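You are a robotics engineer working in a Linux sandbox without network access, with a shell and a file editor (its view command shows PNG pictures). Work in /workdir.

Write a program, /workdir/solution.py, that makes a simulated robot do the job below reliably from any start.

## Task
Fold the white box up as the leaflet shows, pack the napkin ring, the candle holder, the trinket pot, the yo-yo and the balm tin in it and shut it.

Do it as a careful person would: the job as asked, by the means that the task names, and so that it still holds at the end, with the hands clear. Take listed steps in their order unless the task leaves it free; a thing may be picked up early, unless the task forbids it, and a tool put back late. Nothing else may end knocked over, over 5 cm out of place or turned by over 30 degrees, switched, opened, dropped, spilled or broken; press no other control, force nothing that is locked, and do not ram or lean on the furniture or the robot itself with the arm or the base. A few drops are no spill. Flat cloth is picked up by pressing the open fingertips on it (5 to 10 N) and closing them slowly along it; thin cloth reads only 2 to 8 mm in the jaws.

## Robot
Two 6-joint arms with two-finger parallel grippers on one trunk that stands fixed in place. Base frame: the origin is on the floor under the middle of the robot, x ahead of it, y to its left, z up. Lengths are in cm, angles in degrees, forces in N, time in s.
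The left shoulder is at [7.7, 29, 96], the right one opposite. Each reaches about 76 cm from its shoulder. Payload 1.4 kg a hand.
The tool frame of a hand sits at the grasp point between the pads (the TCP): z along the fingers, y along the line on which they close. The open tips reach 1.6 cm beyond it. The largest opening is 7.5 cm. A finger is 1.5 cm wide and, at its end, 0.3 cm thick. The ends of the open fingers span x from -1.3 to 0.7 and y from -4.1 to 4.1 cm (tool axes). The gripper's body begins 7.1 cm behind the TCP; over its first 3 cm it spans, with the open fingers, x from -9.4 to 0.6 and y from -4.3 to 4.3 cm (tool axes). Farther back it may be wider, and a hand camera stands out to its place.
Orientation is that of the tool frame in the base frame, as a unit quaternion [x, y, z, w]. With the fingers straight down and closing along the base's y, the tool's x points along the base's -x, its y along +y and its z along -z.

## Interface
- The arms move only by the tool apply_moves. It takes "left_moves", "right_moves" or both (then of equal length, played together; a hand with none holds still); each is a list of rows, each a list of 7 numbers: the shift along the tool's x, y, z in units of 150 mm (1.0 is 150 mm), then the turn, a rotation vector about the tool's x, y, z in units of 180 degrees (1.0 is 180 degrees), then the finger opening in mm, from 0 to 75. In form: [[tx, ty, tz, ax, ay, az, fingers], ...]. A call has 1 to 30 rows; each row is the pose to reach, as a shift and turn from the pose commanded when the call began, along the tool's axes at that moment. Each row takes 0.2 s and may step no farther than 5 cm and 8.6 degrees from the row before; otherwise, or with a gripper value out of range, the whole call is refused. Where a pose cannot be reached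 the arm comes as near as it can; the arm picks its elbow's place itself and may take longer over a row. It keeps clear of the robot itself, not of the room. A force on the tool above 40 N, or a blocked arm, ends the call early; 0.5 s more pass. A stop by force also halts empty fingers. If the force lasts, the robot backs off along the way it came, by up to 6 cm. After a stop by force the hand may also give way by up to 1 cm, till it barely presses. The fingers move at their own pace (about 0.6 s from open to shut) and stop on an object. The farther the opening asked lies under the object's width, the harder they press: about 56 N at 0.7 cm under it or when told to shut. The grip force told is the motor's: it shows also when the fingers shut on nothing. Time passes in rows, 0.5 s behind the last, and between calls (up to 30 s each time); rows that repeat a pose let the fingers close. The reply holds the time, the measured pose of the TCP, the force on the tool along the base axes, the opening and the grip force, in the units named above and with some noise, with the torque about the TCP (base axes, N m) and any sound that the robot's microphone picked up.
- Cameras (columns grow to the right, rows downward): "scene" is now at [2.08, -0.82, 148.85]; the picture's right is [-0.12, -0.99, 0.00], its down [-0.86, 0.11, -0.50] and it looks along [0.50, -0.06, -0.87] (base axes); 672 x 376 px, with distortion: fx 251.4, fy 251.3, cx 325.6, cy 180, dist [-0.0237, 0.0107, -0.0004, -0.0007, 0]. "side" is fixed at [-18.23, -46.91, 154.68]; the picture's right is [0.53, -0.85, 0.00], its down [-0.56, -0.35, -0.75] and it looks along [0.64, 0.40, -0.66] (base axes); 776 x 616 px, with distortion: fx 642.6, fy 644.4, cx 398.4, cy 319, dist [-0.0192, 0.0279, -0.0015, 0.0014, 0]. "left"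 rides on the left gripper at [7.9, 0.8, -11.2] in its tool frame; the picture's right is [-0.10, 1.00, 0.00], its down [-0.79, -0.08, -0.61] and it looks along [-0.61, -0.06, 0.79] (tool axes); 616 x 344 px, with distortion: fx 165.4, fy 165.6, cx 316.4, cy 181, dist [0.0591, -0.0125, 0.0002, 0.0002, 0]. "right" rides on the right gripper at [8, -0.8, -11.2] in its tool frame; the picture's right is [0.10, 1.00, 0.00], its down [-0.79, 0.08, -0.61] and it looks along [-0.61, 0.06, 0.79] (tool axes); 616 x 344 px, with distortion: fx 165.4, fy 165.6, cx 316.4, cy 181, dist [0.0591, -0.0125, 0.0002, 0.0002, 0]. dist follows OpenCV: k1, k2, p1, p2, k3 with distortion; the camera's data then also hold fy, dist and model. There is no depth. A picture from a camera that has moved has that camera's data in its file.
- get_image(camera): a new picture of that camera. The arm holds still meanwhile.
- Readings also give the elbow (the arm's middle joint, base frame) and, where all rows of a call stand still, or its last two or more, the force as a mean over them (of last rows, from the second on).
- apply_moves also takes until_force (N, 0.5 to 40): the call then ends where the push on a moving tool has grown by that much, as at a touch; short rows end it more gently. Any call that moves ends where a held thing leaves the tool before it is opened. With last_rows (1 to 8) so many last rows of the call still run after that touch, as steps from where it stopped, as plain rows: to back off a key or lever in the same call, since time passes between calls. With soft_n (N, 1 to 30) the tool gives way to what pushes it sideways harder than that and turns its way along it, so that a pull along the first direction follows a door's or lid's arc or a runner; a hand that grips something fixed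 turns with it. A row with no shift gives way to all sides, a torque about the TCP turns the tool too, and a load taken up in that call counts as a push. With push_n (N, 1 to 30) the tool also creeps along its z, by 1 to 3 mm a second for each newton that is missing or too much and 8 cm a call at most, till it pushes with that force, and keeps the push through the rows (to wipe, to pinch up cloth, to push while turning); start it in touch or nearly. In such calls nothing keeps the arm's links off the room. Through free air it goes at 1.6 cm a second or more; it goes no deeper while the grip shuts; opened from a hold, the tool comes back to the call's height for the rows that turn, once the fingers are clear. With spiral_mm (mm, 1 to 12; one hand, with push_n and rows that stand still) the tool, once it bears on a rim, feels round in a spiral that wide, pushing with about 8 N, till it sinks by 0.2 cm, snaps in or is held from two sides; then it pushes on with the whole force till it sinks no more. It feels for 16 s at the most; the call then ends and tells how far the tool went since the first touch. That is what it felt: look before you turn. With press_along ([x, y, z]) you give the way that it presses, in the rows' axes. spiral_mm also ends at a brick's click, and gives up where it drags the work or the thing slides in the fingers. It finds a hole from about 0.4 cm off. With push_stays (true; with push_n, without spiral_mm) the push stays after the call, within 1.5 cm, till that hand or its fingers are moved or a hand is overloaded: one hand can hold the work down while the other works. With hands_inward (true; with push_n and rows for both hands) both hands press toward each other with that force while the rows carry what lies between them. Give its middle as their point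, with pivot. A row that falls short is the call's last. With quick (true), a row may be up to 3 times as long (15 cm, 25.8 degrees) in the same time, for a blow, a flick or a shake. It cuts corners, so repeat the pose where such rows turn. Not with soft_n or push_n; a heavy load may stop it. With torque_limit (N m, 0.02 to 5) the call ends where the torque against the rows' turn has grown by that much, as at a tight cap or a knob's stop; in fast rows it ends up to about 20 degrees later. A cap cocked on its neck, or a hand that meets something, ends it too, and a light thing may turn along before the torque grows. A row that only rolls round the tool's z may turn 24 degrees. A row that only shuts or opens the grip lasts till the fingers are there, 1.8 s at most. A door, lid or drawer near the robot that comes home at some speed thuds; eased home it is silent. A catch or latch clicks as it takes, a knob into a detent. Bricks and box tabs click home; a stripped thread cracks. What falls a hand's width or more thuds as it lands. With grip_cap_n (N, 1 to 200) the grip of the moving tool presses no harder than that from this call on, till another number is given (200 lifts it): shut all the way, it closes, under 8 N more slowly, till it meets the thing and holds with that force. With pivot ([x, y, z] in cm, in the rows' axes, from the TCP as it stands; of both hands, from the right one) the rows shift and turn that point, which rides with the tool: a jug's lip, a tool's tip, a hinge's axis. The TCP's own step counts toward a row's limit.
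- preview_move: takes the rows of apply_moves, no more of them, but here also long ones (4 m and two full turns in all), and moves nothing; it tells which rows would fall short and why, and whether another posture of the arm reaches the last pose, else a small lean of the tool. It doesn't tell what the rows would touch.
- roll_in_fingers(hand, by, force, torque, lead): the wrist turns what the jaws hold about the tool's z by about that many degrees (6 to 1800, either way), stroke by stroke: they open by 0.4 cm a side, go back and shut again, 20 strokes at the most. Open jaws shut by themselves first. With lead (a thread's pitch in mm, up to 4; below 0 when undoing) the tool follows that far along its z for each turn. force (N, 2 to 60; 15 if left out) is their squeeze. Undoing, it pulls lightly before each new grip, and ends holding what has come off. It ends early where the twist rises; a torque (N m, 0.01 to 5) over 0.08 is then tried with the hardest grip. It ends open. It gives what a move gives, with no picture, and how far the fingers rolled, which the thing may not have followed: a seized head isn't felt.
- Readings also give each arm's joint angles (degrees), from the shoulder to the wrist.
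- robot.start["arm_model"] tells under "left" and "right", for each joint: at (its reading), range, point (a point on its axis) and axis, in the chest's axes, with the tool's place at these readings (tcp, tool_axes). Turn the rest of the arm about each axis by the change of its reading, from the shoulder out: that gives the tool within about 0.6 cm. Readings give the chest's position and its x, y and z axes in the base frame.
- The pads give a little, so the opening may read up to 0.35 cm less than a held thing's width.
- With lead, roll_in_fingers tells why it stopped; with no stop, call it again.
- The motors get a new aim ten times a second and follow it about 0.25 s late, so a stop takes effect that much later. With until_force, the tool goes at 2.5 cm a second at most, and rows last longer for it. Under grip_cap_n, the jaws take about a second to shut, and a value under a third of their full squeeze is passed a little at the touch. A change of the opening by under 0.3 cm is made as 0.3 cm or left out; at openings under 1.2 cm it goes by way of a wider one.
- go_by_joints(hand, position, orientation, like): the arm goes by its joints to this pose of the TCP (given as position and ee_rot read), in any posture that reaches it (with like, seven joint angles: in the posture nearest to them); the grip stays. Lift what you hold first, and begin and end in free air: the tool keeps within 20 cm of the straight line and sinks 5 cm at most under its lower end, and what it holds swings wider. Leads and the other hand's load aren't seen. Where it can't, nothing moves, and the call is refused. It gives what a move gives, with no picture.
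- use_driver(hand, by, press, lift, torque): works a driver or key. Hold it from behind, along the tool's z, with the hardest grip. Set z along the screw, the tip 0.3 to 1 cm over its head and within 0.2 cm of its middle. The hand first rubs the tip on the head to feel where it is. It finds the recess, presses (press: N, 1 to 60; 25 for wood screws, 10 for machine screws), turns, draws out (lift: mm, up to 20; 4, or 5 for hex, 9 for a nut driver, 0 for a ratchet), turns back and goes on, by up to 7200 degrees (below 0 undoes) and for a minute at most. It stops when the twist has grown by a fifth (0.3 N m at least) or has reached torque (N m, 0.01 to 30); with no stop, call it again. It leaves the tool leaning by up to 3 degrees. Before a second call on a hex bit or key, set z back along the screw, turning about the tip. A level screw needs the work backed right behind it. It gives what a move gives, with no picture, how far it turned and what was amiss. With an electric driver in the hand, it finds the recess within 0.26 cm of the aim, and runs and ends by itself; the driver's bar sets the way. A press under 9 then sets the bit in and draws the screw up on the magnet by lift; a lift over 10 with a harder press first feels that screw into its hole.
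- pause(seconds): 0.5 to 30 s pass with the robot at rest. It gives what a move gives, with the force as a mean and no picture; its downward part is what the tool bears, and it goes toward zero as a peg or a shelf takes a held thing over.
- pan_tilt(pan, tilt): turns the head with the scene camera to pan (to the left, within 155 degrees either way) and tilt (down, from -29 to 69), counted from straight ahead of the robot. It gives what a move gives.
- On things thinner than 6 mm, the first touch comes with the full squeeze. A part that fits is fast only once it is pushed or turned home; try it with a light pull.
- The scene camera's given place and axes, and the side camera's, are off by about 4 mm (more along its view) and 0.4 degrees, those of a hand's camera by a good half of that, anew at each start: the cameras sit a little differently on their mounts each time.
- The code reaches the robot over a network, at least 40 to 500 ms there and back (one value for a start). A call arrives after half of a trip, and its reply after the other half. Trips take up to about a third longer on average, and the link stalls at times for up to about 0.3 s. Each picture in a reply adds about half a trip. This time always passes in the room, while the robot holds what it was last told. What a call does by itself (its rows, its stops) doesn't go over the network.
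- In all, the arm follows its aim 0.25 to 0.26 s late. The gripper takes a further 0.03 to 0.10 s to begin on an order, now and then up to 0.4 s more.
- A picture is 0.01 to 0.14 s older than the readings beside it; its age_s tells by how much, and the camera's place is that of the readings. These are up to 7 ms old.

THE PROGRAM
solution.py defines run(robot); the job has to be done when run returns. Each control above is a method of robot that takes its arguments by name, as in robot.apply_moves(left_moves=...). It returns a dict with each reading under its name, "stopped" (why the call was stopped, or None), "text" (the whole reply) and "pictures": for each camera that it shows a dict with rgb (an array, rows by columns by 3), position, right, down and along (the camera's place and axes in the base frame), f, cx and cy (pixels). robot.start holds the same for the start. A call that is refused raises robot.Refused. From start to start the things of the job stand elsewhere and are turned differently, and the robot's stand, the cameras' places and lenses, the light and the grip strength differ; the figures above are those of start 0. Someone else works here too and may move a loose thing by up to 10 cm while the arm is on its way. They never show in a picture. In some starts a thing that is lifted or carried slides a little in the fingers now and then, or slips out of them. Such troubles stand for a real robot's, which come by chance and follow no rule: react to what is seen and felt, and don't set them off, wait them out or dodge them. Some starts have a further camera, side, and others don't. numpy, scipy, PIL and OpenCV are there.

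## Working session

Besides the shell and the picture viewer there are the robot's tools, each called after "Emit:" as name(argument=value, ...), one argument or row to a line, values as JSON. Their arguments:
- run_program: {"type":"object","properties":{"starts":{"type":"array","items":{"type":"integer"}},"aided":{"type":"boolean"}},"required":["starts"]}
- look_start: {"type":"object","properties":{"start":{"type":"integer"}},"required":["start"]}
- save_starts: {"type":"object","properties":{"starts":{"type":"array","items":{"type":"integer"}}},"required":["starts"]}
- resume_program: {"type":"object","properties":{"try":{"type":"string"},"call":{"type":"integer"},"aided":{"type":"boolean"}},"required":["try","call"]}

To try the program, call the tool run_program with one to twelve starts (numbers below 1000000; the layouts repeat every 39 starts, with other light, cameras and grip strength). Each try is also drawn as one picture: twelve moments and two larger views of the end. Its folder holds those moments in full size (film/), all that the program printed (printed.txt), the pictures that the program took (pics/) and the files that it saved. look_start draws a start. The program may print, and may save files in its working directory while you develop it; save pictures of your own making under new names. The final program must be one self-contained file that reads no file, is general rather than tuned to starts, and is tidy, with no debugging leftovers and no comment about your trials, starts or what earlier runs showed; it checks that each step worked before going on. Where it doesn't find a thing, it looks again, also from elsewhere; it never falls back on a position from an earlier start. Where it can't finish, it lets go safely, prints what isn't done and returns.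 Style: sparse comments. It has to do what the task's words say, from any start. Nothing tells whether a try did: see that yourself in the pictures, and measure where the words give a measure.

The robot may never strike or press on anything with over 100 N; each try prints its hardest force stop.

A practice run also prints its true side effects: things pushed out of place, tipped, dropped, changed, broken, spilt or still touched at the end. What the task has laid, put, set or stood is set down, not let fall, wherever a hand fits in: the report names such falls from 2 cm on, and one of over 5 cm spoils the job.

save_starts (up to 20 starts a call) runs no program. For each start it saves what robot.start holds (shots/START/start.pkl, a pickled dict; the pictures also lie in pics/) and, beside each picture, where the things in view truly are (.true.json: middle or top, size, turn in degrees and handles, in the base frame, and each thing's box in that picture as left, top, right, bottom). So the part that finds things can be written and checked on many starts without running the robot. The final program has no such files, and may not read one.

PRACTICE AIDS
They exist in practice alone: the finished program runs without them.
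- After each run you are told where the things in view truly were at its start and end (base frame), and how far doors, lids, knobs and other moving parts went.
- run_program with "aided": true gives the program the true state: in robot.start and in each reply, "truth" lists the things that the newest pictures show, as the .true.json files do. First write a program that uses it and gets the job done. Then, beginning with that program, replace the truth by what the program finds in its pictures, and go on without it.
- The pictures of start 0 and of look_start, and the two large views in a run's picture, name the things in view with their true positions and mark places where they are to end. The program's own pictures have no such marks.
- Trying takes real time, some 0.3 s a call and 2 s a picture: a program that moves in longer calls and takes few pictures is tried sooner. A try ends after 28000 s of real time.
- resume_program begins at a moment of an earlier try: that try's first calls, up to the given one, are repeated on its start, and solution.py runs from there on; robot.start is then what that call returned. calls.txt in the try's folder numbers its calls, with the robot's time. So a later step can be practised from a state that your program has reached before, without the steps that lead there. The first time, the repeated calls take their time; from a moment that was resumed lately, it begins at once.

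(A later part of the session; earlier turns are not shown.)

```bash
cd /workdir; cp -r src src_072; ls; wc -l src/*; cat src/80_main.py
```

```text
an1.py
an10.py
an11.py
an12.py
an2.py
an3.py
an4.py
an5.py
an6.py
an7.py
an8.py
an9.py
arm.py
bot.py
bound.pkl
box.py
build.sh
cal.pkl
cals.py
cam.py
col.py
crop.py
dry.py
dry2.py
dry3.py
e1.py
e10.py
e11.py
e12.py
e13.py
e2.py
e20.py
e21.py
e22.py
e23.py
e24.py
e25.py
e26.py
e3.py
e4.py
e5.py
e6.py
e7.py
e8.py
e9.py
ed.py
flatfit.py
geo.py
harness.py
head.py
kin.py
last.sh
lay.py
layouts.pkl
lib0.py
mk.sh
model.py
mont.py
ov.sh
p1.py
p2.py
p3.py
pics
prim.py
rep.py
runs
s1.py
s2.py
sec.sh
see.py
shots
solution.py
src
src_054
src_055
src_065
src_066
src_070
src_072
start0
t1.py
t10.py
t11.py
t12.py
t13.py
t2.py
t3.py
t4.py
t5.py
t6.py
t7.py
t8.py
t9.py
tp.py
tq.py
tr.py
v
vs.py
vt.py
x1.py
x2.py
x3.py
x4.py
x5.py
   33 src/00_head.py
   78 src/10_kin.py
   84 src/20_box.py
  281 src/30_see.py
   79 src/35_room.py
  138 src/40_arm.py
  154 src/50_rig.py
  229 src/60_hands.py
  262 src/70_fold.py
  176 src/74_pack.py
  156 src/77_close.py
  213 src/80_main.py
   51 src/99_dev.py
 1934 total


# ---------------------------------------------------------------- the job

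# for work at the box's near side, far side and front: its least x, and its least distance from the leaflet
NEAR, FAR, FRONT = (38.2, 14), (37.4, 16.5), (38.2, 12.5)
SHUTTING_Y = -1.5
# panel: the side of the box that the hands need room on, where the left hand waits, where the right one holds
SWEEPS = {'side L': (NEAR, (-11, 8, 0, lean(-85, 30)), (4, -2, 78, 40)), 'side R': (FAR, (11, 10, 0, lean(-90, 30)), (-3, -2, 80, 38)),
          'wing L': (NEAR, (-11, 28, 0, lean(-85, 30)), (3, 17, 72, 29)), 'wing R': (FAR, (11, 30, 0, lean(-90, 30)), (-4, 16.5, 84, 31)),
          'flap': (NEAR, (0, 36, 0, lean(-45, 25)), (-4, 16.5, 84, 31))}


class Job(Closer):
    def __init__(self, robot):
        super().__init__(robot)
        self.room, self.folding_y, self.loose = None, 18., {}
        self.locked = self.lid_touched = False
        self.things, self.packed, self.carried = {}, {}, None

    def survey(self):
        DEV.step('survey')  #D
        self.park(*self.arms)
        for pan, tilt in ((10, 60), (25, 55), (-5, 55)):
            self.call('pan_tilt', pan=pan, tilt=tilt)
            view = self.view('scene')
            if self.find_box(view, places(42, 15, 21, 33, 1.5), np.arange(-180, 180, 6)):
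                break
        else:
            raise Failed('I cannot find the box')
        self.note_place(view)
        self.room = Room(view, self.box)
        self.learn_arm(self.left, 4)
        self.learn_arm(self.right, 5)
        self.room = Room(self.view('scene'), self.box)
        self.folding_y = np.clip(self.room.right + 43, 18, 21)

    def span(self, y, side):
        """The range of x in which the box leaves the hands room between the robot and the leaflet."""
        leaflet = self.room.far[abs(self.room.ys - y) < 9].min()
        high = min(41, leaflet - side[1])
        return min(side[0], high - 1.6), high

    def station(self, y, side, work_y=0):
        low, high = self.span(y + work_y, side)
        askew = 4 if self.locked or self.box.a['front'] < 20 else 14
        for _ in range(3):
            if low < self.box.c[0] < high and abs(self.box.c[1] - y) < 1.5 and abs(self.box.yaw) < askew:
                return
            (self.tow if self.locked else self.drag)(max(low + .8, high - 2), y)
        raise Failed('the box does not slide into place')

    def clear_things(self):
        """Get the things out of the blank's way, and to where the right hand can take them."""
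        y = self.folding_y
        first, last, _ = self.route(self.span(y, NEAR)[0] + .8, y)

        def clear(feet):
            aside = feet[:, 1] < y - np.interp(feet[:, 0], [26, 28, 39, 42], [27.5, 26.2, 26.2, 24.5])
            return aside & (np.min([box.distance(feet) for box in first + last], 0) > 4.2)

        def anywhere(feet):
            return (self.box.distance(feet) > 4.2) & (np.min([np.linalg.norm(feet - p, axis=1) for p in self.things.values()], 0) > 5)

        self.locate(list(THINGS))
        for _ in range(14):
            amiss = [name for name, foot in sorted(self.things.items(), key=lambda item: item[1][1])
                     if not clear(foot[None] - Y * .7)[0] or not self.best_grip(name, foot, [self.right], [TILTS[name]])]
            if not amiss:
                return
            if not any(self.shift(name, fits) for fits in (clear, anywhere) for name in amiss):
                break
        raise Failed(f'I cannot get the {amiss[0]} out of the way')

    def lay_out(self):
        self.clear_things()
        self.station(self.folding_y, NEAR)
        self.park(*self.arms)
        self.look('scene')
        self.note_place(self.view('scene'))
        self.learn_arm(self.right, 4)
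        self.learn_arm(self.left, 6)

    def station_for(self, name):
        side = FAR if name.endswith('R') else NEAR
        if name == 'flap' or 'wing' in name:
            self.station(SHUTTING_Y, side, 22)
        else:
            self.station(self.folding_y, side)

    def crease(self, name):
        if self.box.a[name] < LEAST_PRY[name]:
            self.station_for(name)
            self.park(self.right)
            self.pry(name)

    def fold(self, name, peak, least, hardest=28):
        for more in (0, 4, 7, 9):
            if self.box.a[name] < least:
                self.crease(name)
                self.station_for(name)
                self.hover(self.left, *self.box.pose(*SWEEPS[name][1]))
                self.steady(self.right, *SWEEPS[name][2])
                self.sweep(name, peak + more, hardest + more)
        if self.box.a[name] < least - 5:
            raise Failed(f'the {name} springs back')

    def turn_in(self, name):
        for gap in (1.6, 1.3, 1.2):
            if self.box.a[name] < 77:
                self.station_for(name)
                if 'back' in name:
                    self.hover(self.left, *self.box.pose(0, 12, 0, lean(-75, 44)))
                    self.steady(self.right, 0, -5.5, 85, 35)
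                else:
                    self.hover(self.right, *self.box.pose(0, -16, 0, lean(90, 44)))
                    self.steady(self.left, 0, 3.7, -88, 31)
                self.fold_ear(self.left if 'back' in name else self.right, name, gap)
        if self.box.a[name] < 70:
            raise Failed(f'the {name} springs back')

    def lock_front(self):
        if not self.locked:
            if self.box.a['front'] < 20:
                self.crease('inner')
            self.station(self.folding_y, FRONT)
            self.hover(self.right, *self.box.pose(0, -16, 0, lean(90, 44)), height=11)
            self.steady(self.left, 0, 3.7, -88, 31)
            self.look_at_sides()
            self.ease_out('side R')
            self.ease_out('side L')
            self.roll_front()
            self.seat_tabs()

    def put_in(self, name):
        self.station(self.folding_y - 10, FRONT)
        self.park(self.left)
        if name not in self.things:
            if self.look_inside(name):
                return
            self.locate([name])
        self.pack(name)

    def shut(self):
        box = self.box
        if self.lid_touched:
            self.find_lid()
        if box.a['back'] + box.a['lid'] < 163:
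            self.station(SHUTTING_Y, NEAR, 22)
            self.hover(self.left, *box.pose(0, 36, 0, roll(-37, 25)), height=11)
            if box.a['back'] + box.a['lid'] < 112:
                x, y, z = max(((*p[:2], p[2] + THINGS[name][1]) for name, p in self.packed.items()),
                              key=lambda top: 5 * top[2] - math.hypot(*top[:2]))
                self.steady(self.right, x, y, 88, 42, force=18, z=z)
            self.lid_touched = True
            if box.a['back'] < 35:
                self.lift_lid()
            self.raise_lid()
            self.bring_lid_over()
            self.tuck()
        self.press_shut()
        self.find_lid()
        if box.a['back'] < 82 or box.a['back'] + box.a['lid'] < 176:
            raise Failed('the lid does not stay shut')
        self.park(self.right)

    def let_go(self):
        if self.carried:
            (arm, p, R), self.carried = self.carried, None
            self.rise(arm, 8)
            arm.swing(*self.above(arm, p, R, 8))
            arm.to(p, step=1, hold=2)
        self.withdraw()

    def attempt(self, step, *arguments):
        """Do a step; where it goes wrong, let go, look at the box anew and begin it again."""
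        self.loose = {}
        for count in range(7):
            try:
                if count:
                    self.let_go()
                if count and self.room and not self.lid_touched:
                    self.look('scene', loose={name: (low, max(110, high)) for name, (low, high) in self.loose.items()})
                return step(*arguments)
            except Failed as why:
                log('  FAILED', repr(why))  #D
                DEV.failed()  #D
                reason = why
        raise reason

    def run(self):
        steps = [('find the box', self.survey), ('make room', self.clear_things), ('lay the blank out', self.lay_out)]
        steps += [(f'crease the {name}', self.crease, name) for name in ('inner', 'side R', 'side L')]
        steps += [(f'fold up the {name}', self.fold, name, 159, 82, 20) for name in ('side L', 'side R')]
        steps += [(f'turn in the {name}', self.turn_in, name) for name in EAR_AZIMUTHS]
        steps += [('lock the front wall', self.lock_front)]
        steps += [(f'pack the {name}', self.put_in, name) for name in THINGS]
        steps += [(f'crease the {name}', self.crease, name) for name in ('flap', 'wing R', 'wing L')]
        steps += [(f'fold in the {name}', self.fold, name, 174, 88) for name in ('wing L', 'wing R')]
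        steps += [('fold in the flap', self.fold, 'flap', 100, 42), ('shut the lid', self.shut)]
        for k, (_, step, *arguments) in enumerate(steps):
            try:
                self.attempt(step, *arguments)
            except Failed as why:
                print(f'Stopped because {why}. Not done: ' + '; '.join(text for text, *_ in steps[k:]))
                with contextlib.suppress(Failed):
                    self.let_go()
                return
        print('The box is folded, packed and shut.')


def run(robot):
    Job(robot).run()
```

```bash
cd /workdir; cat sec.sh; ls runs 2>/dev/null | tail -20; W=190 ./sec.sh 072_start54 '== lift' | head -120
```

```text
#!/bin/bash
# sec.sh run from [to]  print a section of a log
awk -v a="$2" -v b="${3:-ZZZZ}" '$0~a{p=1} p&&$0~b&&!($0~a){exit} p' runs/$1/log.txt | grep -v '^  File\|^    [a-zA-Z~^]\|     scan' | cut -c1-${W:-200}
071_start29
071_start30
071_start31
071_start33
071_start34
071_start35
071_start37
071_start38
072_start41
072_start42
072_start45
072_start46
072_start47
072_start51
072_start54
072_start60
072_start61
072_start63
072_start73
072_start83
== lift #894 t=1484 real=2610
   #896 look l 0.86/97 moved 0.49 [36.79 -1.31] -1.0 err [-1.41 -0.81] -3.0 | flap 44 (45.4)
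     pinched flap 43.3 | l [-0.04 29.44  1.83] e[-0.04 -0.07  0.01] F[1.9, 2.6, -0.1] w0.28 7.2 
     lifted back -0.0 lid 0.0 flap 41.8 | l [ 0.2 16.3 19.9] e[0.2  0.21 0.13] F[-2.1, 2.6, -1.2] w0.28 7.1 
== raise #903 t=1502 real=2650
     up back 90.5 lid 8.3 | l [-0.11  7.12  9.51] e[-0.11 -0.17  0.07] F[-1.5, 2.0, -2.2] w0.0 41.2 | r [0.48 0.82 2.6 ] e[-0.41  0.09 -0.37] F[-0.7, -1.7, 14.4] w0.0 39.0 
== over #908 t=1516 real=2676
     (85, 25, 60, 6.6) back 90.5 lid 14.0 | l [-0.18  8.41  6.76] e[-0.18 -0.13 -0.21] F[1.9, 2.4, -1.6] w6.59 0.1 | r [-0.1  -8.16  4.25] e[-0.1   0.14  0.05] F[1.3, -1.6, -2.7] w0.0 38.6 
     (90, 42, 56, 6.6) back 90.5 lid 38.7 | l [0.03 6.62 6.25] e[ 0.03 -0.06  0.02] F[2.2, 3.1, -1.2] w6.59 0.0 | r [-0.08 -8.15  4.26] e[-0.08  0.15  0.06] F[1.7, -2.1, -3.2] w0.0 39.5 
     (90, 55, 47, 6) back 90.5 lid 52.1 | l [0.06 6.01 5.99] e[ 0.06 -0.12 -0.01] F[0.5, 1.0, -1.4] w5.99 0.3 | r [-0.08 -8.15  4.27] e[-0.08  0.15  0.07] F[2.2, -1.5, -3.6] w0.0 39.2 
   lid 156.20000000000002 91 (90.5) 54 (54.5) 43 (42.1)
   lid 159.5 91 (90.5) 54 (54.5) 43 (42.1)
== tuck #920 t=1538 real=2735
     e35 f43 back 90.5 lid 55.7 flap 42.1 | l [-0.1   6.14  6.  ] e[-0.1   0.15 -0.05] F[-4.5, 1.4, 1.6] w5.6 0.6 | r [-0.06 -5.79 14.97] e[-0.06  0.04  0.15] F[-2.1, -0.4, 1.9] w3.0 0.0 
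     e35 f75 back 88.4 lid 60.5 flap 63.1 | l [-0.11  5.93  5.96] e[-0.11 -0.06 -0.1 ] F[-2.9, 2.1, 2.5] w5.59 0.2 | r [-0.28 -5.22 13.6 ] e[-0.28  0.13  0.08] F[0.8, -2.8, 2.2] w3.0 0.1 
     e35 f95 back 88.1 lid 61.3 flap 86.2 | l [-0.13  5.86  6.  ] e[-0.13 -0.13 -0.06] F[0.2, 4.4, 0.7] w5.61 0.9 | r [-0.28 -4.71 12.82] e[-0.28  0.01 -0.09] F[-1.8, -4.1, 3.3] w3.0 0.4 
     e35 f112 back 87.0 lid 62.1 flap 104.4 | l [-0.15  5.95  6.  ] e[-0.15 -0.04 -0.06] F[0.2, 5.2, 0.2] w5.62 1.2 | r [-0.28 -4.13 12.4 ] e[-0.28 -0.08 -0.2 ] F[-0.8, -5.1, 3.5] w3.01 1.1 
     e22 f110 back 90.1 lid 63.3 flap 120.9 | l [-0.17  5.11  6.23] e[-0.17 -0.76  0.39] F[-3.7, 3.7, 1.5] w5.6 0.6 | r [-0.34 -4.8  10.01] e[-0.34  0.38  0.47] F[-0.8, -1.9, 3.3] w3.02 0.9 
     e17 f107 back 89.3 lid 69.4 flap 122.0 | l [-0.18  5.05  5.96] e[-0.18 -0.73  0.31] F[-4.9, 3.9, 0.7] w5.61 0.5 | r [-0.38 -4.95  8.78] e[-0.38  0.58  0.46] F[0.4, -1.7, 4.0] w3.03 1.5 
     e14 f104 back 90.5 lid 70.5 flap 122.9 | l [-0.22  4.9   5.83] e[-0.22 -0.83  0.29] F[4.8, 1.7, 0.9] w5.33 0.6 | r [-0.36 -5.21  8.24] e[-0.36  0.52  0.66] F[-0.4, -1.2, 3.1] w3.03 1.6 
     e12 f102 back 90.5 lid 73.1 flap 121.3 | l [-0.18  4.86  5.83] e[-0.18 -0.85  0.37] F[-4.4, 4.3, -0.2] w5.33 0.7 | r [-0.35 -5.39  7.73] e[-0.35  0.46  0.66] F[-0.8, -0.4, 3.9] w3.03 2.
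     let go back 87.6 lid 76.7 flap 94.2 | l [0.03 5.72 5.22] e[ 0.03  0.01 -0.23] F[-0.6, -0.1, 0.6] w5.31 0.2 | r [-0.   -7.43  8.27] e[-0.    0.26  0.54] F[-1.3, 1.0, -0.2] w3.01 0.4 
     down back 90.5 lid 72.6 flap 95.4 | l [-0.09  5.44  5.43] e[-0.09 -0.17  0.47] F[-1.0, 7.0, 12.2] w5.3 0.0 | r [  0.08 -11.01  11.18] e[ 0.08 -0.01  0.18] F[2.0, 0.6, -2.2] w0.0 39.7 
== press #932 t=1564 real=2791
     pressed back 90.0 lid 73.3 flap 94.9 | l [-0.1   5.43  5.41] e[-0.1  -0.17  0.45] F[-0.7, 7.3, 12.9] w5.3 0.2 | r [-0.57 -2.85  8.15] e[-0.57  2.45  2.85] F[-0.2, -0.5, 22.0] w0.0 39.9 
     rim front 89.5 rim 82.6 inner 97.8 | r [-0.72 -4.8   7.73] e[-0.72  2.55  2.43] F[2.4, 0.1, 28.2] w0.0 40.1 
  FAILED Failed('something is under the lid')
   lid -207 88 (6.3) 86 (89.3) 92 (75.9)
  poor look ('scene',) 0.0 0 [1. 1. 4.]
  find 0.1 [53.47 12.24 74.  ] -14.5
  FAILED Failed('I cannot see the box')
   lid -215 88 (22.3) 86 (47.6) 92 (71.5)
  poor look ('scene',) 0.0 0 [1. 1. 4.]
  find 0.1 [53.35 12.26 74.  ] -14.4
  FAILED Failed('I cannot see the box')
   lid -214 88 (22.3) 86 (47.6) 92 (71.5)
  poor look ('scene',) 0.0 0 [1. 1. 4.]
  find 0.1 [53.46 12.27 74.  ] -14.7
  FAILED Failed('I cannot see the box')
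   lid -214 88 (22.3) 86 (47.6) 92 (71.5)
  poor look ('scene',) 0.0 0 [1. 1. 4.]
  find 0.1 [53.44 12.27 74.  ] -14.6
  FAILED Failed('I cannot see the box')
Traceback (most recent call last):
<run_path>.Failed: I cannot see the box

During handling of the above exception, another exception occurred:

Traceback (most recent call last):
RuntimeError: too many failures

END real 2886 cpu 60
```

```bash
cd /workdir; cat src/77_close.py; ls runs/072_start54 runs/072_start54/film; ls runs/072_start54/pics | tail -20
```

```text
# ---------------------------------------------------------------- shutting

LID_OUTLOOK = 0, -14, 14, roll(55)


class Closer(Packer):
    def behind_lid(self, back, lid, r=4.8):
        return self.box.on('lid', 0, 13.02 + r, -.2, back=back, lid=lid)

    def look_at_lid(self, states):
        """From above a lid ajar looks shut, so the right hand looks along it too. The first state is the likeliest."""
        def fitting(angles):
            box, seen = copy.deepcopy(self.box), [copy.copy(view) for view in views]
            box.a['back'], box.a['lid'], box.a['flap'] = angles
            fit(seen, box, np.r_[1, 1, 2, [3 if name in ('back', 'lid', 'flap') else 1 for name in NAMES[1:]]], [8, 5, 3, 2, 2])
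            return outline_support(seen, box) * (1.1 if angles is states[0] else 1), box

        views = [self.view('scene'), self.view('right')]
        for _ in range(2):
            support, box = max(map(fitting, states), key=lambda result: result[0])
            log('   lid', support, *[f"{box.a[n]:.0f} ({DEV.now(n)})" for n in ('back', 'lid', 'flap')])  #D
            if support < 60:
                self.look('scene', loose={'back': (-4, 100)})
                raise Moved('the box has moved')
            self.box.c, self.box.yaw = box.c, box.yaw
        self.box.a.update({name: box.a[name] for name in ('back', 'lid', 'flap')})

    def find_lid(self):
        self.park(self.left)
        self.hover(self.right, *self.box.pose(*LID_OUTLOOK), grip=0, height=14)
        ajar = (0, 0), (16, 2), (40, 8), (57, 5), (55, 25), (52, 52), (70, 52), (90, 58), (90, 70)
        self.look_at_lid([(88, 92, 87), (88, 86, 92), (88, 79, 96)] + [(*lid, flap) for lid in ajar for flap in (30, 49, 66)])

    def lift_lid(self):
        """Lift back wall and lid by the flap, so that a finger fits under them."""
        arm, box = self.left, self.box
        DEV.step('lift', 'flap', 'lid', 'back')  #D

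        def pinch(share, out=2.4):
            back, lid, flap = 42 * share, 28 * share, box.a['flap'] - 8 * share
            return box.on('flap', 0, 27.8 + out, back=back, lid=lid, flap=flap), box.B @ roll(back + lid + flap - 90, 25)

        self.hover(arm, *pinch(0, 8), grip=25)
        self.look('left', loose={'flap': (box.a['flap'] - 14, box.a['flap'] + 14)})
        arm.move(pinch(0, 8), pinch(0, 5.5), hold=2, cap=10)
        arm.true_up()
        arm.move(pinch(0), step=.8)
        arm.move(grip=0, hold=6)
        DEV.say('pinched', 'flap', arms=[arm])  #D
        if not .1 < arm.width < 1:
            raise Failed('the flap is not in the fingers')
        arm.move(*map(pinch, np.linspace(.1, 1, 10)), step=1.2, turn=4, hold=2)
        DEV.say('lifted', 'back', 'lid', 'flap', arms=[arm])  #D
        arm.move(*map(pinch, np.linspace(.9, .5, 5)), step=1.5, turn=5)
        arm.move(grip=30, hold=3)
        arm.move(pinch(.47, 7))
        box.a.update(back=16, lid=2, flap=box.a['flap'] - 1)

    def raise_lid(self):
        """Stand the back wall up once, so that it stays half way, and remain behind the lid."""
        arm, box = self.left, self.box
        DEV.step('raise', 'flap', 'lid', 'back', 'wing L', 'wing R')  #D
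        arm.trim = np.zeros(6)
        arm.move(box.pose(0, 35, 12, roll(-30)), box.pose(0, 33, 3, roll(-55)), grip=0, cap=200)
        arm.move(box.pose(0, 25, 2, roll(-57)), box.pose(0, 23, 6, roll(-64)), box.pose(0, 21, 9, roll(-68)), step=1.2)
        arm.move(box.pose(0, 15, 12, roll(-68)), box.pose(0, 11, 10.5, roll(-65)), step=1.2, hold=1, force=box.B @ [0, -3, 0])
        arm.move((self.behind_lid(66, 29, 4.5), box.B @ roll(-62)), (self.behind_lid(80, 32, 4.5), box.B @ roll(-60)),
                 step=.6, hold=2, force=box.B @ [0, -5, -1])
        DEV.say('up', 'back', 'lid')  #D
        arm.move((self.behind_lid(50, 18, 4.5), box.B @ roll(-65)), step=1, hold=1, force=NOTHING)
        box.a.update(back=57, lid=3)

    def straddle(self, slope):
        """One fingertip on the back wall and one on the lid, which rises by slope."""
        top, low = self.behind_lid(90, 90 - slope), self.box.at(0, 8.1, 4.2)
        _, y, z = (top - low) @ self.box.B
        return (top + low) / 2, self.box.B @ roll(np.degrees(np.arctan2(-z, -y))), 10 * math.hypot(y, z)

    def bring_lid_over(self):
        """The right fingers keep the box from sliding while the left ones tip the lid over it."""
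        left, right, box = self.left, self.right, self.box
        DEV.step('over', 'flap', 'lid', 'back', 'front', 'wing L', 'wing R')  #D

        def pose(back, lid, swing, width):
            R = box.B @ roll(-swing)
            return self.behind_lid(back, lid) + R[:, 1] * width / 2, R, width * 10

        self.rise(right)
        right.move(box.pose(0, -13, 10, roll(40)), box.pose(0, -10.5, 4.2, roll(55)), step=2, hold=2)
        right.true_up()
        right.to(box.at(0, -8.3, 4.2), step=.6, hold=1)
        left.move(*(pose(50, 14, 65, width) for width in (1.5, 3, 4.5, 6)), step=.5, hold=1)
        for stage, down in (((85, 25, 60, 6.6), 1), ((90, 42, 56, 6.6), 2), ((90, 55, 47, 6), 3)):
            self.play({left: left.plan(pose(*stage), step=.6, turn=3, hold=2, force=box.B @ [0, -3, -down]),
                       right: right.plan(hold=2, force=box.B @ [0, 3, 0])})
            DEV.say(stage, 'back', 'lid')  #D
        left.move(self.straddle(31), step=.5, turn=3, hold=2, force=box.B @ [0, -4, -3])
        self.play({left: left.plan(hold=2, force=box.B @ [0, -1, -3]),
                   right: right.plan(box.pose(0, -13, 6, roll(55)), box.pose(*LID_OUTLOOK), hold=2, force=NOTHING)})
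        self.look_at_lid([(*lid, box.a['flap']) for lid in ((90, 58), (90, 40), (86, 68), (88, 80))])

    def tuck(self):
        """The right jaws bend the flap under and take the lid down, the left ones push back and finish."""
        left, right, box = self.left, self.right, self.box
        DEV.step('tuck', 'flap', 'lid', 'back', 'front', 'wing L', 'wing R')  #D
        slope, rest, R = 180 - box.a['back'] - box.a['lid'], box.a['flap'], box.B @ roll(55)

        def at_flap(slope, flap, off=.15):
            return box.on('flap', 0, 30.3, -off, back=90, lid=90 - slope, flap=flap) + R[:, 1] * 1.5, R

        def push(slope, flap, left_slope):
            size = min(.5 * (flap - rest), crease_moment(.5, flap)) / 2.5
            c, s = cos_sin(slope)
            self.play({left: left.plan(self.straddle(left_slope), step=.3, turn=2, hold=3, force=box.B @ [0, -size * c, -3]),
                       right: right.plan(at_flap(slope, flap), step=.3, hold=3, force=box.B @ [0, c, -.7 * s] * size)})
            DEV.say(f'e{slope:.0f} f{flap:.0f}', 'back', 'lid', 'flap')  #D

        if not 20 < slope < 42:
            raise Failed('the lid does not come over')
        right.move(at_flap(slope, rest, 1.2), grip=30, hold=2)
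        right.true_up()
        right.contact = TIP - Y * 1.5
        for flap in (rest, 75, 95, 112):
            push(slope, max(flap, rest), 31)
        for slope, flap in ((22, 110), (17, 107), (14, 104), (12, 102)):
            push(slope, flap, slope + 3)
        self.play({left: left.plan(hold=4, force=box.B @ [0, -2, -6]),
                   right: right.plan((at_flap(12, 90, 1.5)[0] + Z * .3, R), step=.3, hold=2, force=NOTHING)})
        DEV.say('let go', 'back', 'lid', 'flap')  #D
        right.move(box.pose(0, -11, 11, roll(45)), grip=0)
        left.move(self.straddle(3), step=.3, turn=2, hold=3, force=box.B @ [0, -2, -7])
        DEV.say('down', 'back', 'lid', 'flap')  #D
        box.a.update(lid=88, flap=90)

    def press_shut(self):
        left, right, box = self.left, self.right, self.box
        DEV.step('press', 'flap', 'lid', 'back', 'front', 'rim', 'inner', 'wing L', 'wing R')  #D
        right.contact = TIP
        right.move(box.pose(0, -5.3, 10, roll(30)), grip=0, hold=2)
        right.true_up()
        right.to(box.at(0, -5.3, 5.3), step=.5, hold=3)
        DEV.say('pressed', 'back', 'lid', 'flap')  #D
        blocked = right.pose()[0][2] - right.aim[0][2] > .55
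        if left.force.any():
            left.move(force=NOTHING, hold=1)
            left.move((left.aim[0] + box.B @ [0, 2, 3], left.aim[1]), box.pose(0, 18, 14, roll(-20)))
        # towing the box by its front wall works the tabs up a little
        right.move(*(box.pose(0, y, z, roll(30)) for y, z in ((-5.3, 6.5), (-7.35, 6.5), (-7.35, 5.3))), step=.5)
        right.press(16)
        DEV.say('rim', 'front', 'rim', 'inner', arms=[right])  #D
        right.to(box.at(0, -7.35, 9), step=.5, force=NOTHING)
        box.a.update(back=89, lid=91, flap=89)
        if blocked:
            raise Failed('something is under the lid')


runs/072_start54:
calls.txt
film
film.png
log.txt
pics
printed.txt
shots.pkl
solution.py
tape.pkl

runs/072_start54/film:
00_0s.png
01_153s.png
02_332s.png
03_636s.png
04_862s.png
05_1049s.png
06_1142s.png
07_1351s.png
08_1437s.png
09_1597s.png
10_1623s.png
11_1642s.png
932_right.json
932_right.png
937_left.json
937_left.png
961_scene.json
961_scene.png
962_right.json
962_right.png
989_scene.json
989_scene.png
990_right.json
990_right.png
991_scene.json
991_scene.png
997_scene.json
997_scene.png
998_right.json
998_right.png
999_scene.json
999_scene.png
```

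```bash
cd /workdir; W=220 ./sec.sh 072_start54 '== pack' '== lift' | cut -c1-200 | head -150
```

```text
== pack balm tin #536 t=877 real=1640
     carry | r [ -1.44 -14.45   4.29] e[0.29 0.15 0.19] F[-3.6, -1.7, 1.1] w4.68 10.6 
     carry | r [2.29 4.66 7.75] e[-0.01  0.06  0.25] F[-5.2, -6.6, 0.5] w4.68 9.4 
     carry | r [2.18 4.37 1.95] e[-0.12 -0.23 -0.35] F[1.1, 2.2, 0.0] w4.68 9.9 
   #540 down balm tin [40.07 12.55 74.3 ] 0.00 err [-0.63 -0.55] in box [2.55 4.11 1.3 ] tilt 1
   #546 look r 0.97/133 moved 0.23 [37.58  7.86] -0.1 err [-0.82 -1.04] -2.1
   #546 inside balm tin [41.49 12.05 74.3 ] 0.87 err [-0.61 -1.25] in box [3.85 4.27 1.1 ] tilt 0
== pick yo-yo right 35 33 #546 t=895 real=1668
   #548 right yo-yo [37.54 -8.62 74.  ] 0.88 err [-1.26 -1.22] in box [ -0.17 -16.3    1.  ] tilt 0
     gripped | r [  0.18 -16.49   1.09] e[ 0.2  -0.01 -0.01] F[0.5, -0.7, 1.0] w0.0 0.0 
  FAILED Moved('the yo-yo is not in the fingers')
   #557 look s 0.99/286 moved 0.18 [37.73  7.93] -0.0 err [-0.67 -0.97] -2.0
   #559 look r 0.99/137 moved 0.22 [37.69  7.75] -0.2 err [-0.71 -1.15] -2.2
   #559 inside yo-yo [42.8  13.14 74.3 ] 0.00 err [ 3.6  30.04] in box [ -0.1  -25.81   1.  ] tilt 0
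   #559 inside balm tin [41.6  11.94 74.3 ] 0.91 err [-0.5  -1.36] in box [3.85 4.27 1.1 ] tilt 0
   #561 scene yo-yo [ 37.5 -18.   74. ] 0.90 err [-1.7 -1.1] in box [ -0.1  -25.81   1.  ] tilt 0
== pick yo-yo right 21 33 #561 t=925 real=1707
   #563 right yo-yo [ 37.54 -18.12  74.  ] 0.82 err [-1.66 -1.22] in box [ -0.1  -25.81   1.  ] tilt 0
     gripped | r [  0.08 -26.08   0.93] e[ 0.15 -0.21 -0.17] F[-1.4, 0.3, 4.0] w4.91 13.1 
== pack yo-yo #566 t=936 real=1721
     carry | r [ -0.77 -15.25   4.41] e[ 0.04 -0.01  0.11] F[-3.3, -2.5, 1.2] w4.91 14.3 
     carry | r [-2.04  4.48  8.07] e[ 0.16 -0.02  0.37] F[-4.3, -5.3, -1.0] w4.91 13.9 
     carry | r [-2.17  4.21  2.36] e[ 0.03 -0.29 -0.14] F[0.4, 0.6, 2.1] w4.91 13.2 
   #570 down yo-yo [35.5  12.26 74.3 ] 0.00 err [-0.8  -0.64] in box [-1.96  4.07  1.3 ] tilt 1
   #576 look r 0.97/128 moved 0.23 [37.65  7.96] -0.1 err [-0.75 -0.94] -2.1
   #576 inside yo-yo [34.05 11.86 74.3 ] 0.85 err [-0.65 -0.74] in box [-3.57  3.83  1.3 ] tilt 0
   #576 inside balm tin [41.55 12.15 74.3 ] 0.90 err [-0.55 -1.15] in box [3.85 4.27 1.1 ] tilt 0
== pick candle holder right 63 21 #576 t=954 real=1752
   #578 right candle holder [ 29.12 -28.3   74.  ] 0.79 err [-2.08 -0.5 ] in box [ -8.48 -36.43   0.9 ] tilt 0
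     gripped | r [ -8.44 -36.23   1.02] e[ 0.03  0.04 -0.08] F[-3.2, 0.5, 1.3] w5.31 10.9 
== pack candle holder #581 t=965 real=1765
     carry | r [ -1.76 -15.08   4.54] e[-0.09 -0.18  0.24] F[-3.0, -2.6, 0.0] w5.31 11.4 
     carry | r [ 2.   -3.41  7.72] e[-0.   -0.01  0.02] F[-3.7, -5.6, 0.3] w5.31 11.4 
     carry | r [ 2.02 -3.33  2.29] e[ 0.02  0.07 -0.21] F[0.6, -1.1, 1.4] w5.31 11.4 
   #585 down candle holder [39.64  4.55 74.3 ] 0.00 err [-1.06 -0.55] in box [ 2.17 -3.88  1.7 ] tilt 0
   #591 look r 0.98/146 moved 0.28 [37.73  7.74] -0.3 err [-0.67 -1.16] -2.3
   #591 inside candle holder [41.01  4.12 74.3 ] 0.61 err [-0.79 -1.18] in box [ 3.27 -3.72  1.2 ] tilt 0
   #591 inside balm tin [41.65 12.22 74.3 ] 0.91 err [-0.45 -1.08] in box [3.85 4.27 1.1 ] tilt 0
   #591 inside yo-yo [34.15 11.66 74.3 ] 0.85 err [-0.65 -0.94] in box [-3.47  3.82  1.3 ] tilt 0
== pick napkin ring right 69 21 #591 t=984 real=1794
   #593 right napkin ring [ 28.54 -12.36  74.  ] 0.67 err [-1.56 -0.96] in box [ -9.  -20.    0.9] tilt 0
     gripped | r [ -8.9  -19.93   1.13] e[0.18 0.22 0.13] F[0.4, -0.4, 1.1] w4.42 12.3 
== pack napkin ring #596 t=994 real=1806
     carry | r [ -6.7  -14.57   4.51] e[0.21 0.2  0.31] F[-3.6, -3.1, 0.7] w4.42 12.4 
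     carry | r [-2.48 -3.71  7.83] e[-0.08 -0.11  0.23] F[-3.4, -5.1, 0.8] w4.42 12.0 
     carry | r [-2.53 -3.72  2.27] e[-0.13 -0.12 -0.13] F[0.1, -0.9, 2.0] w4.42 12.4 
   #600 down napkin ring [35.31  4.15 74.3 ] 0.00 err [-0.99 -0.75] in box [-2.24 -3.92  1.2 ] tilt 0
   #606 look r 0.97/125 moved 0.28 [37.62  7.95] -0.1 err [-0.78 -0.95] -2.1
   #606 inside napkin ring [33.71  4.06 74.3 ] 0.56 err [-1.09 -0.64] in box [-3.74 -4.07  1.2 ] tilt 0
   #606 inside balm tin [41.53 12.44 74.3 ] 0.90 err [-0.57 -0.86] in box [3.85 4.27 1.1 ] tilt 0
   #606 inside yo-yo [34.03 11.86 74.3 ] 0.87 err [-0.77 -0.74] in box [-3.47  3.82  1.3 ] tilt 0
   #606 inside candle holder [41.51  4.64 74.3 ] 0.52 err [-0.79 -0.86] in box [ 3.78 -3.53  1.2 ] tilt 0
== pick trinket pot right 26 27 #606 t=1011 real=1833
   #608 right trinket pot [49.12 -8.94 74.  ] 0.88 err [-1.68 -1.84] in box [ 11.83 -16.42   1.  ] tilt 0
     gripped | r [ 11.65 -16.99   1.01] e[ 0.1  -0.12 -0.19] F[-0.1, -0.6, 1.2] w4.34 15.3 
== pack trinket pot #611 t=1022 real=1843
     carry | r [ 10.22 -14.58   4.38] e[ 0.07  0.09 -0.02] F[5.1, 2.7, -2.4] w4.34 14.7 
     carry | r [0.4  0.83 7.83] e[-0.    0.13  0.03] F[-4.7, -5.0, -0.3] w4.34 15.6 
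     carry | r [0.25 0.63 2.37] e[-0.15 -0.07 -0.23] F[-0.6, -0.6, 2.0] w4.34 13.9 
   #615 down trinket pot [38.02  8.65 74.3 ] 0.00 err [-0.68 -1.45] in box [0.34 1.19 1.5 ] tilt 1
   #619 look r 0.97/136 moved 0.28 [37.82  7.81] -0.3 err [-0.58 -1.09] -2.3
   #619 inside trinket pot [38.42  8.71 74.3 ] 0.73 err [-0.28 -1.39] in box [0.34 1.19 1.3 ] tilt 0
   #619 inside balm tin [41.74 11.99 74.3 ] 0.90 err [-0.36 -1.31] in box [3.85 4.27 1.1 ] tilt 0
   #619 inside yo-yo [34.24 11.73 74.3 ] 0.87 err [-0.36 -1.07] in box [-3.66  4.03  1.3 ] tilt 0
   #619 inside candle holder [41.7   4.49 74.3 ] 0.63 err [-0.6  -1.01] in box [ 3.78 -3.53  1.2 ] tilt 0
   #619 inside napkin ring [34.2   4.23 74.3 ] 0.57 err [-0.6  -0.47] in box [-3.74 -4.07  1.2 ] tilt 0
== tow 37.2 -1.5 #619 t=1035 real=1862
   #621 look r 0.92/208 moved 0.31 [37.59  7.72] -0.0 err [-0.81 -1.18] -2.0
     pinched front 89.5 rim 87.8 inner 92.7 | r [-2.24 -7.53  3.68] e[0.06 0.02 0.08] F[-0.2, -0.6, 2.3] w0.9 32.4 
   #625 look s 0.99/223 moved 0.24 [37.74  7.8 ] 0.2 err [-0.66 -1.  ] -1.8
     towed front 89.5 rim 87.5 inner 93.0 | r [-2.07 -6.69  3.71] e[0.42 0.92 0.11] F[1.4, 4.1, 3.8] w0.9 33.2 
   #627 look s 0.98/245 moved 1.53 [37.75 -0.23] -0.6 err [-0.75 -0.93] -2.6
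     towed front 89.5 rim 87.5 inner 93.0 | r [-2.55 -8.4   3.75] e[0.4  0.52 0.15] F[3.0, 4.5, -0.4] w0.9 33.2 
   #629 look s 0.98/242 moved 0.75 [37.07 -2.06] 0.7 err [-0.93 -0.96] -1.3
     towed front 89.5 rim 87.5 inner 93.0 | r [-2.62 -8.16  3.71] e[0.29 0.16 0.11] F[-3.4, -2.0, 2.7] w0.9 33.1 
== pry flap #634 t=1059 real=1903
   #636 look l 0.93/181 moved 0.37 [37.01 -1.79] 0.1 err [-0.99 -0.69] -1.9
     shut flap 0.2 | l [ 0.05 29.94 -0.25] e[ 0.05  0.04 -0.41] F[4.3, 0.8, 16.3] w3.94 9.6 
     15 flap 18.7 | l [ 0.07 29.69  0.49] e[ 0.07  0.09 -0.32] F[-2.0, 2.9, 13.2] w3.87 15.2 
     30 flap 33.3 | l [ 0.04 29.39  0.99] e[ 0.04 -0.02 -0.3 ] F[0.2, 2.8, 15.5] w3.86 14.1 
     44 flap 47.3 | l [ 0.03 29.05  1.37] e[ 0.03 -0.06 -0.3 ] F[0.4, 0.7, 17.6] w3.85 13.9 
     reckoned 18 flap 19.1 | l [-0.06 31.59  7.38] e[-0.06  0.15  0.11] F[0.1, 0.3, -1.9] w7.45 0.1 
== tow 34.7 -1.5 #645 t=1080 real=1937
   #649 look r 0.94/223 moved 0.50 [37.02 -2.26] 0.2 err [-0.98 -1.36] -1.8
     pinched front 89.5 rim 85.9 inner 94.6 | r [-2.24 -7.53  3.74] e[0.06 0.02 0.14] F[-0.2, -0.7, 5.6] w0.93 17.2 
   #653 look s 0.99/245 moved 0.30 [37.05 -2.07] 0.6 err [-0.95 -0.97] -1.4
     towed front 89.5 rim 85.9 inner 94.6 | r [-2.   -7.67  3.8 ] e[0.38 0.06 0.2 ] F[4.0, 3.3, -0.9] w0.93 17.2 
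   #655 look s 0.99/238 moved 0.66 [35.22 -1.63] -0.5 err [-0.98 -0.83] -1.5
     towed front 89.5 rim 85.9 inner 94.6 | r [-2.36 -7.61  3.8 ] e[0.48 0.   0.2 ] F[3.7, 2.0, 0.8] w0.93 17.1 
   #657 look s 0.99/226 moved 0.37 [34.87 -1.63] -0.6 err [-0.93 -0.83] -1.6
== pry wing R #661 t=1103 real=1970
   #663 look l 0.98/178 moved 0.23 [34.77 -1.51] -0.9 err [-1.03 -0.71] -1.9
     shut wing R 0.7 | l [ 9.58 20.48 -0.24] e[ 0.16 -0.02 -0.4 ] F[3.9, -1.9, 16.8] w3.88 14.5 
     15 wing R 18.7 | l [ 9.36 20.33  0.44] e[ 0.29 -0.17 -0.36] F[1.5, 0.5, 17.2] w3.87 13.2 
     30 wing R 33.6 | l [ 9.03 20.39  0.97] e[ 0.15 -0.11 -0.3 ] F[-0.8, 1.1, 19.8] w3.87 14.4 
     44 wing R 48.2 | l [ 8.64 20.65  1.38] e[ 0.04  0.15 -0.27] F[-5.7, 0.8, 23.0] w3.81 10.0 
     reckoned 18 wing R 16.4 | l [11.02 20.46  7.31] e[ 0.08 -0.04  0.04] F[-5.7, 2.1, 0.6] w7.5 0.1 
== tow 37.2 -1.5 #672 t=1125 real=2005
   #676 look r 0.81/188 moved 0.42 [34.72 -1.89] -1.0 err [-1.18 -1.09] -2.0
     pinched front 89.6 rim 84.3 inner 96.2 | r [-2.29 -7.59  3.57] e[ 0.01 -0.04 -0.03] F[-2.7, -2.1, 3.7] w0.93 14.7 
   #680 look s 1.00/233 moved 0.28 [34.88 -1.79] -0.7 err [-1.02 -0.89] -1.7
     towed front 89.6 rim 84.2 inner 96.2 | r [-2.65 -7.6   3.62] e[-0.14  0.04  0.02] F[-3.6, -2.5, 1.0] w0.93 14.9 
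   #682 look s 1.00/242 moved 0.36 [36.98 -1.35] 0.4 err [-0.92 -0.95] -1.6
== pry wing L #686 t=1148 real=2039
   #688 look l 0.96/157 moved 0.22 [36.87 -1.25] 0.1 err [-1.03 -0.85] -1.9
     shut wing L 0.3 | l [-9.65 20.48 -0.24] e[-0.58 -0.02 -0.4 ] F[0.4, -1.7, 14.1] w4.39 7.3 
     15 wing L 0.1 | l [-9.27 20.21  0.34] e[-0.3  -0.29 -0.53] F[-3.6, 1.6, 4.8] w2.39 0.1 
     reckoned 3 wing L 0.1 | l [-10.57  20.58   7.2 ] e[ 0.02  0.08 -0.07] F[1.9, -2.3, -0.7] w7.49 0.1 
   #697 look l 0.96/147 moved 0.47 [36.65 -1.23] 1.1 err [-1.15 -0.83] -1.9
     shut wing L 0.2 | l [-9.77 20.47 -0.22] e[-0.46 -0.03 -0.39] F[0.6, -2.3, 16.1] w3.96 8.8 
     15 wing L 0.1 | l [-9.1  20.21  0.21] e[-0.1  -0.29 -0.61] F[-0.6, 1.9, 8.4] w1.53 0.1 
     reckoned 3 wing L 0.1 | l [-10.88  20.5    7.2 ] e[-0.05 -0.   -0.07] F[3.0, -1.9, -1.3] w7.5 0.1 
   #706 look l 0.96/151 moved 0.71 [36.47 -1.18] 3.1 err [-1.03 -0.78] -1.9
     shut wing L 0.4 | l [-9.81 20.35 -0.15] e[-0.69 -0.15 -0.31] F[-0.9, 0.8, 9.3] w3.93 14.3 
     15 wing L 0.1 | l [-8.69 19.68  0.27] e[ 0.1  -0.82 -0.54] F[-2.6, 0.3, 1.5] w1.43 0.1 
     reckoned 3 wing L 0.1 | l [-10.87  20.47   7.22] e[-0.22 -0.03 -0.05] F[1.6, -0.8, -0.9] w7.46 0.1 
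   #715 look l 0.97/152 moved 0.30 [36.33 -1.25] 3.7 err [-1.17 -0.85] -2.3
     shut wing L 0.5 | l [-9.48 20.67 -0.24] e[-0.58  0.17 -0.4 ] F[0.6, -1.4, 16.8] w4.57 14.4 
     15 wing L 0.1 | l [-9.18 20.27  0.32] e[-0.29 -0.23 -0.57] F[0.0, 1.1, 4.8] w2.31 0.1 
     reckoned 3 wing L 0.1 | l [-10.48  20.46   7.27] e[-0.06 -0.04 -0.  ] F[0.5, -1.6, -1.3] w7.47 0.0 
   #724 look l 0.98/153 moved 0.35 [36.25 -1.24] 4.8 err [-1.05 -0.84] -2.2
     shut wing L 0.5 | l [-9.9  20.58 -0.19] e[-0.59  0.08 -0.35] F[-2.0, 0.0, 13.0] w3.89 9.3 
     15 wing L 0.1 | l [-9.3  20.35  0.32] e[-0.34 -0.15 -0.48] F[-2.5, 2.2, 6.6] w2.37 0.0 
     reckoned 3 wing L 0.1 | l [-10.9   20.39   7.17] e[-0.08 -0.11 -0.1 ] F[2.2, -0.7, -1.3] w7.49 0.0 
   #733 look l 0.97/151 moved 0.52 [36.12 -1.2 ] 6.3 err [-1.08 -0.7 ] -1.7
     shut wing L 0.4 | l [-9.62 20.5  -0.22] e[-0.58 -0.   -0.38] F[-1.9, 0.0, 13.0] w4.29 11.2 
     15 wing L 1.9 | l [-9.12 20.15  0.37] e[-0.22 -0.35 -0.49] F[-0.6, -0.9, 3.3] w2.29 0.1 
     reckoned 3 wing L 2.0 | l [-10.41  20.34   7.24] e[ 0.15 -0.16 -0.03] F[3.1, -2.4, -0.1] w7.5 0.1 
   #742 look l 0.97/146 moved 0.54 [35.81 -1.28] 7.2 err [-1.19 -0.78] -2.8
     shut wing L 3.3 | l [-9.91 20.33 -0.11] e[-0.73 -0.17 -0.28] F[0.0, -0.6, 9.0] w3.75 8.1 
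     15 wing L 20.2 | l [-9.6  20.35  0.64] e[-0.83 -0.15 -0.15] F[-5.0, 0.9, 9.7] w3.75 8.8 
     30 wing L 3.4 | l [-8.29 20.09  0.46] e[ 0.29 -0.41 -0.77] F[-5.1, 3.0, 5.7] w1.18 0.1 
     reckoned 6 wing L 3.5 | l [-10.8   20.42   7.17] e[-0.09 -0.08 -0.1 ] F[2.7, -1.4, -0.8] w7.5 0.1 
  FAILED Failed('the wing L does not come up')
   #759 look s 1.00/275 moved 0.50 [36.03 -1.59] 7.7 err [-0.97 -0.89] -2.3
== tow 37.2 -1.5 #759 t=1269 real=2226
   #761 look r 0.93/215 moved 0.38 [36.   -1.96] 7.7 err [-1.   -1.26] -2.3
     pinched front 89.6 rim 82.6 inner 97.8 | r [-2.17 -7.61  3.69] e[ 0.13 -0.06  0.09] F[-1.3, -0.2, 4.1] w0.93 14.4 
   #765 look s 1.00/244 moved 0.23 [36.03 -1.79] 7.9 err [-1.07 -0.89] -2.1
     towed front 89.6 rim 82.5 inner 97.9 | r [-2.34 -7.51  3.69] e[0.04 0.2  0.09] F[-1.6, -2.0, -0.4] w0.93 14.5 
   #767 look s 1.00/242 moved 0.39 [37.14 -1.38] 1.0 err [-0.96 -0.98] -2.0
== pry wing L #771 t=1288 real=2254
   #773 look l 0.96/162 moved 0.27 [37.03 -1.23] 0.7 err [-1.07 -0.83] -2.3
     shut wing L 4.6 | l [-9.7 20.5 -0.2] e[-0.63 -0.   -0.37] F[-0.6, -0.1, 14.5] w4.07 13.7 
     15 wing L 19.6 | l [-9.43 20.54  0.54] e[-0.61  0.04 -0.28] F[-2.4, -0.5, 11.7] w3.98 8.3 
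     30 wing L 34.4 | l [-9.12 20.47  1.07] e[-0.51 -0.03 -0.24] F[-4.0, 0.9, 11.8] w3.97 7.6 
     44 wing L 48.1 | l [-8.71 20.52  1.49] e[-0.4   0.02 -0.22] F[-3.0, -0.3, 13.3] w3.92 14.4 
     reckoned 22 wing L 19.7 | l [-10.67  20.46   7.23] e[-0.08 -0.04 -0.05] F[3.0, -1.6, -0.4] w7.5 0.1 
== steady right 3 17 #784 t=1313 real=2294
   #786 look r 0.96/113 moved 0.21 [36.99 -1.35] 1.0 err [-1.11 -0.95] -2.0
```

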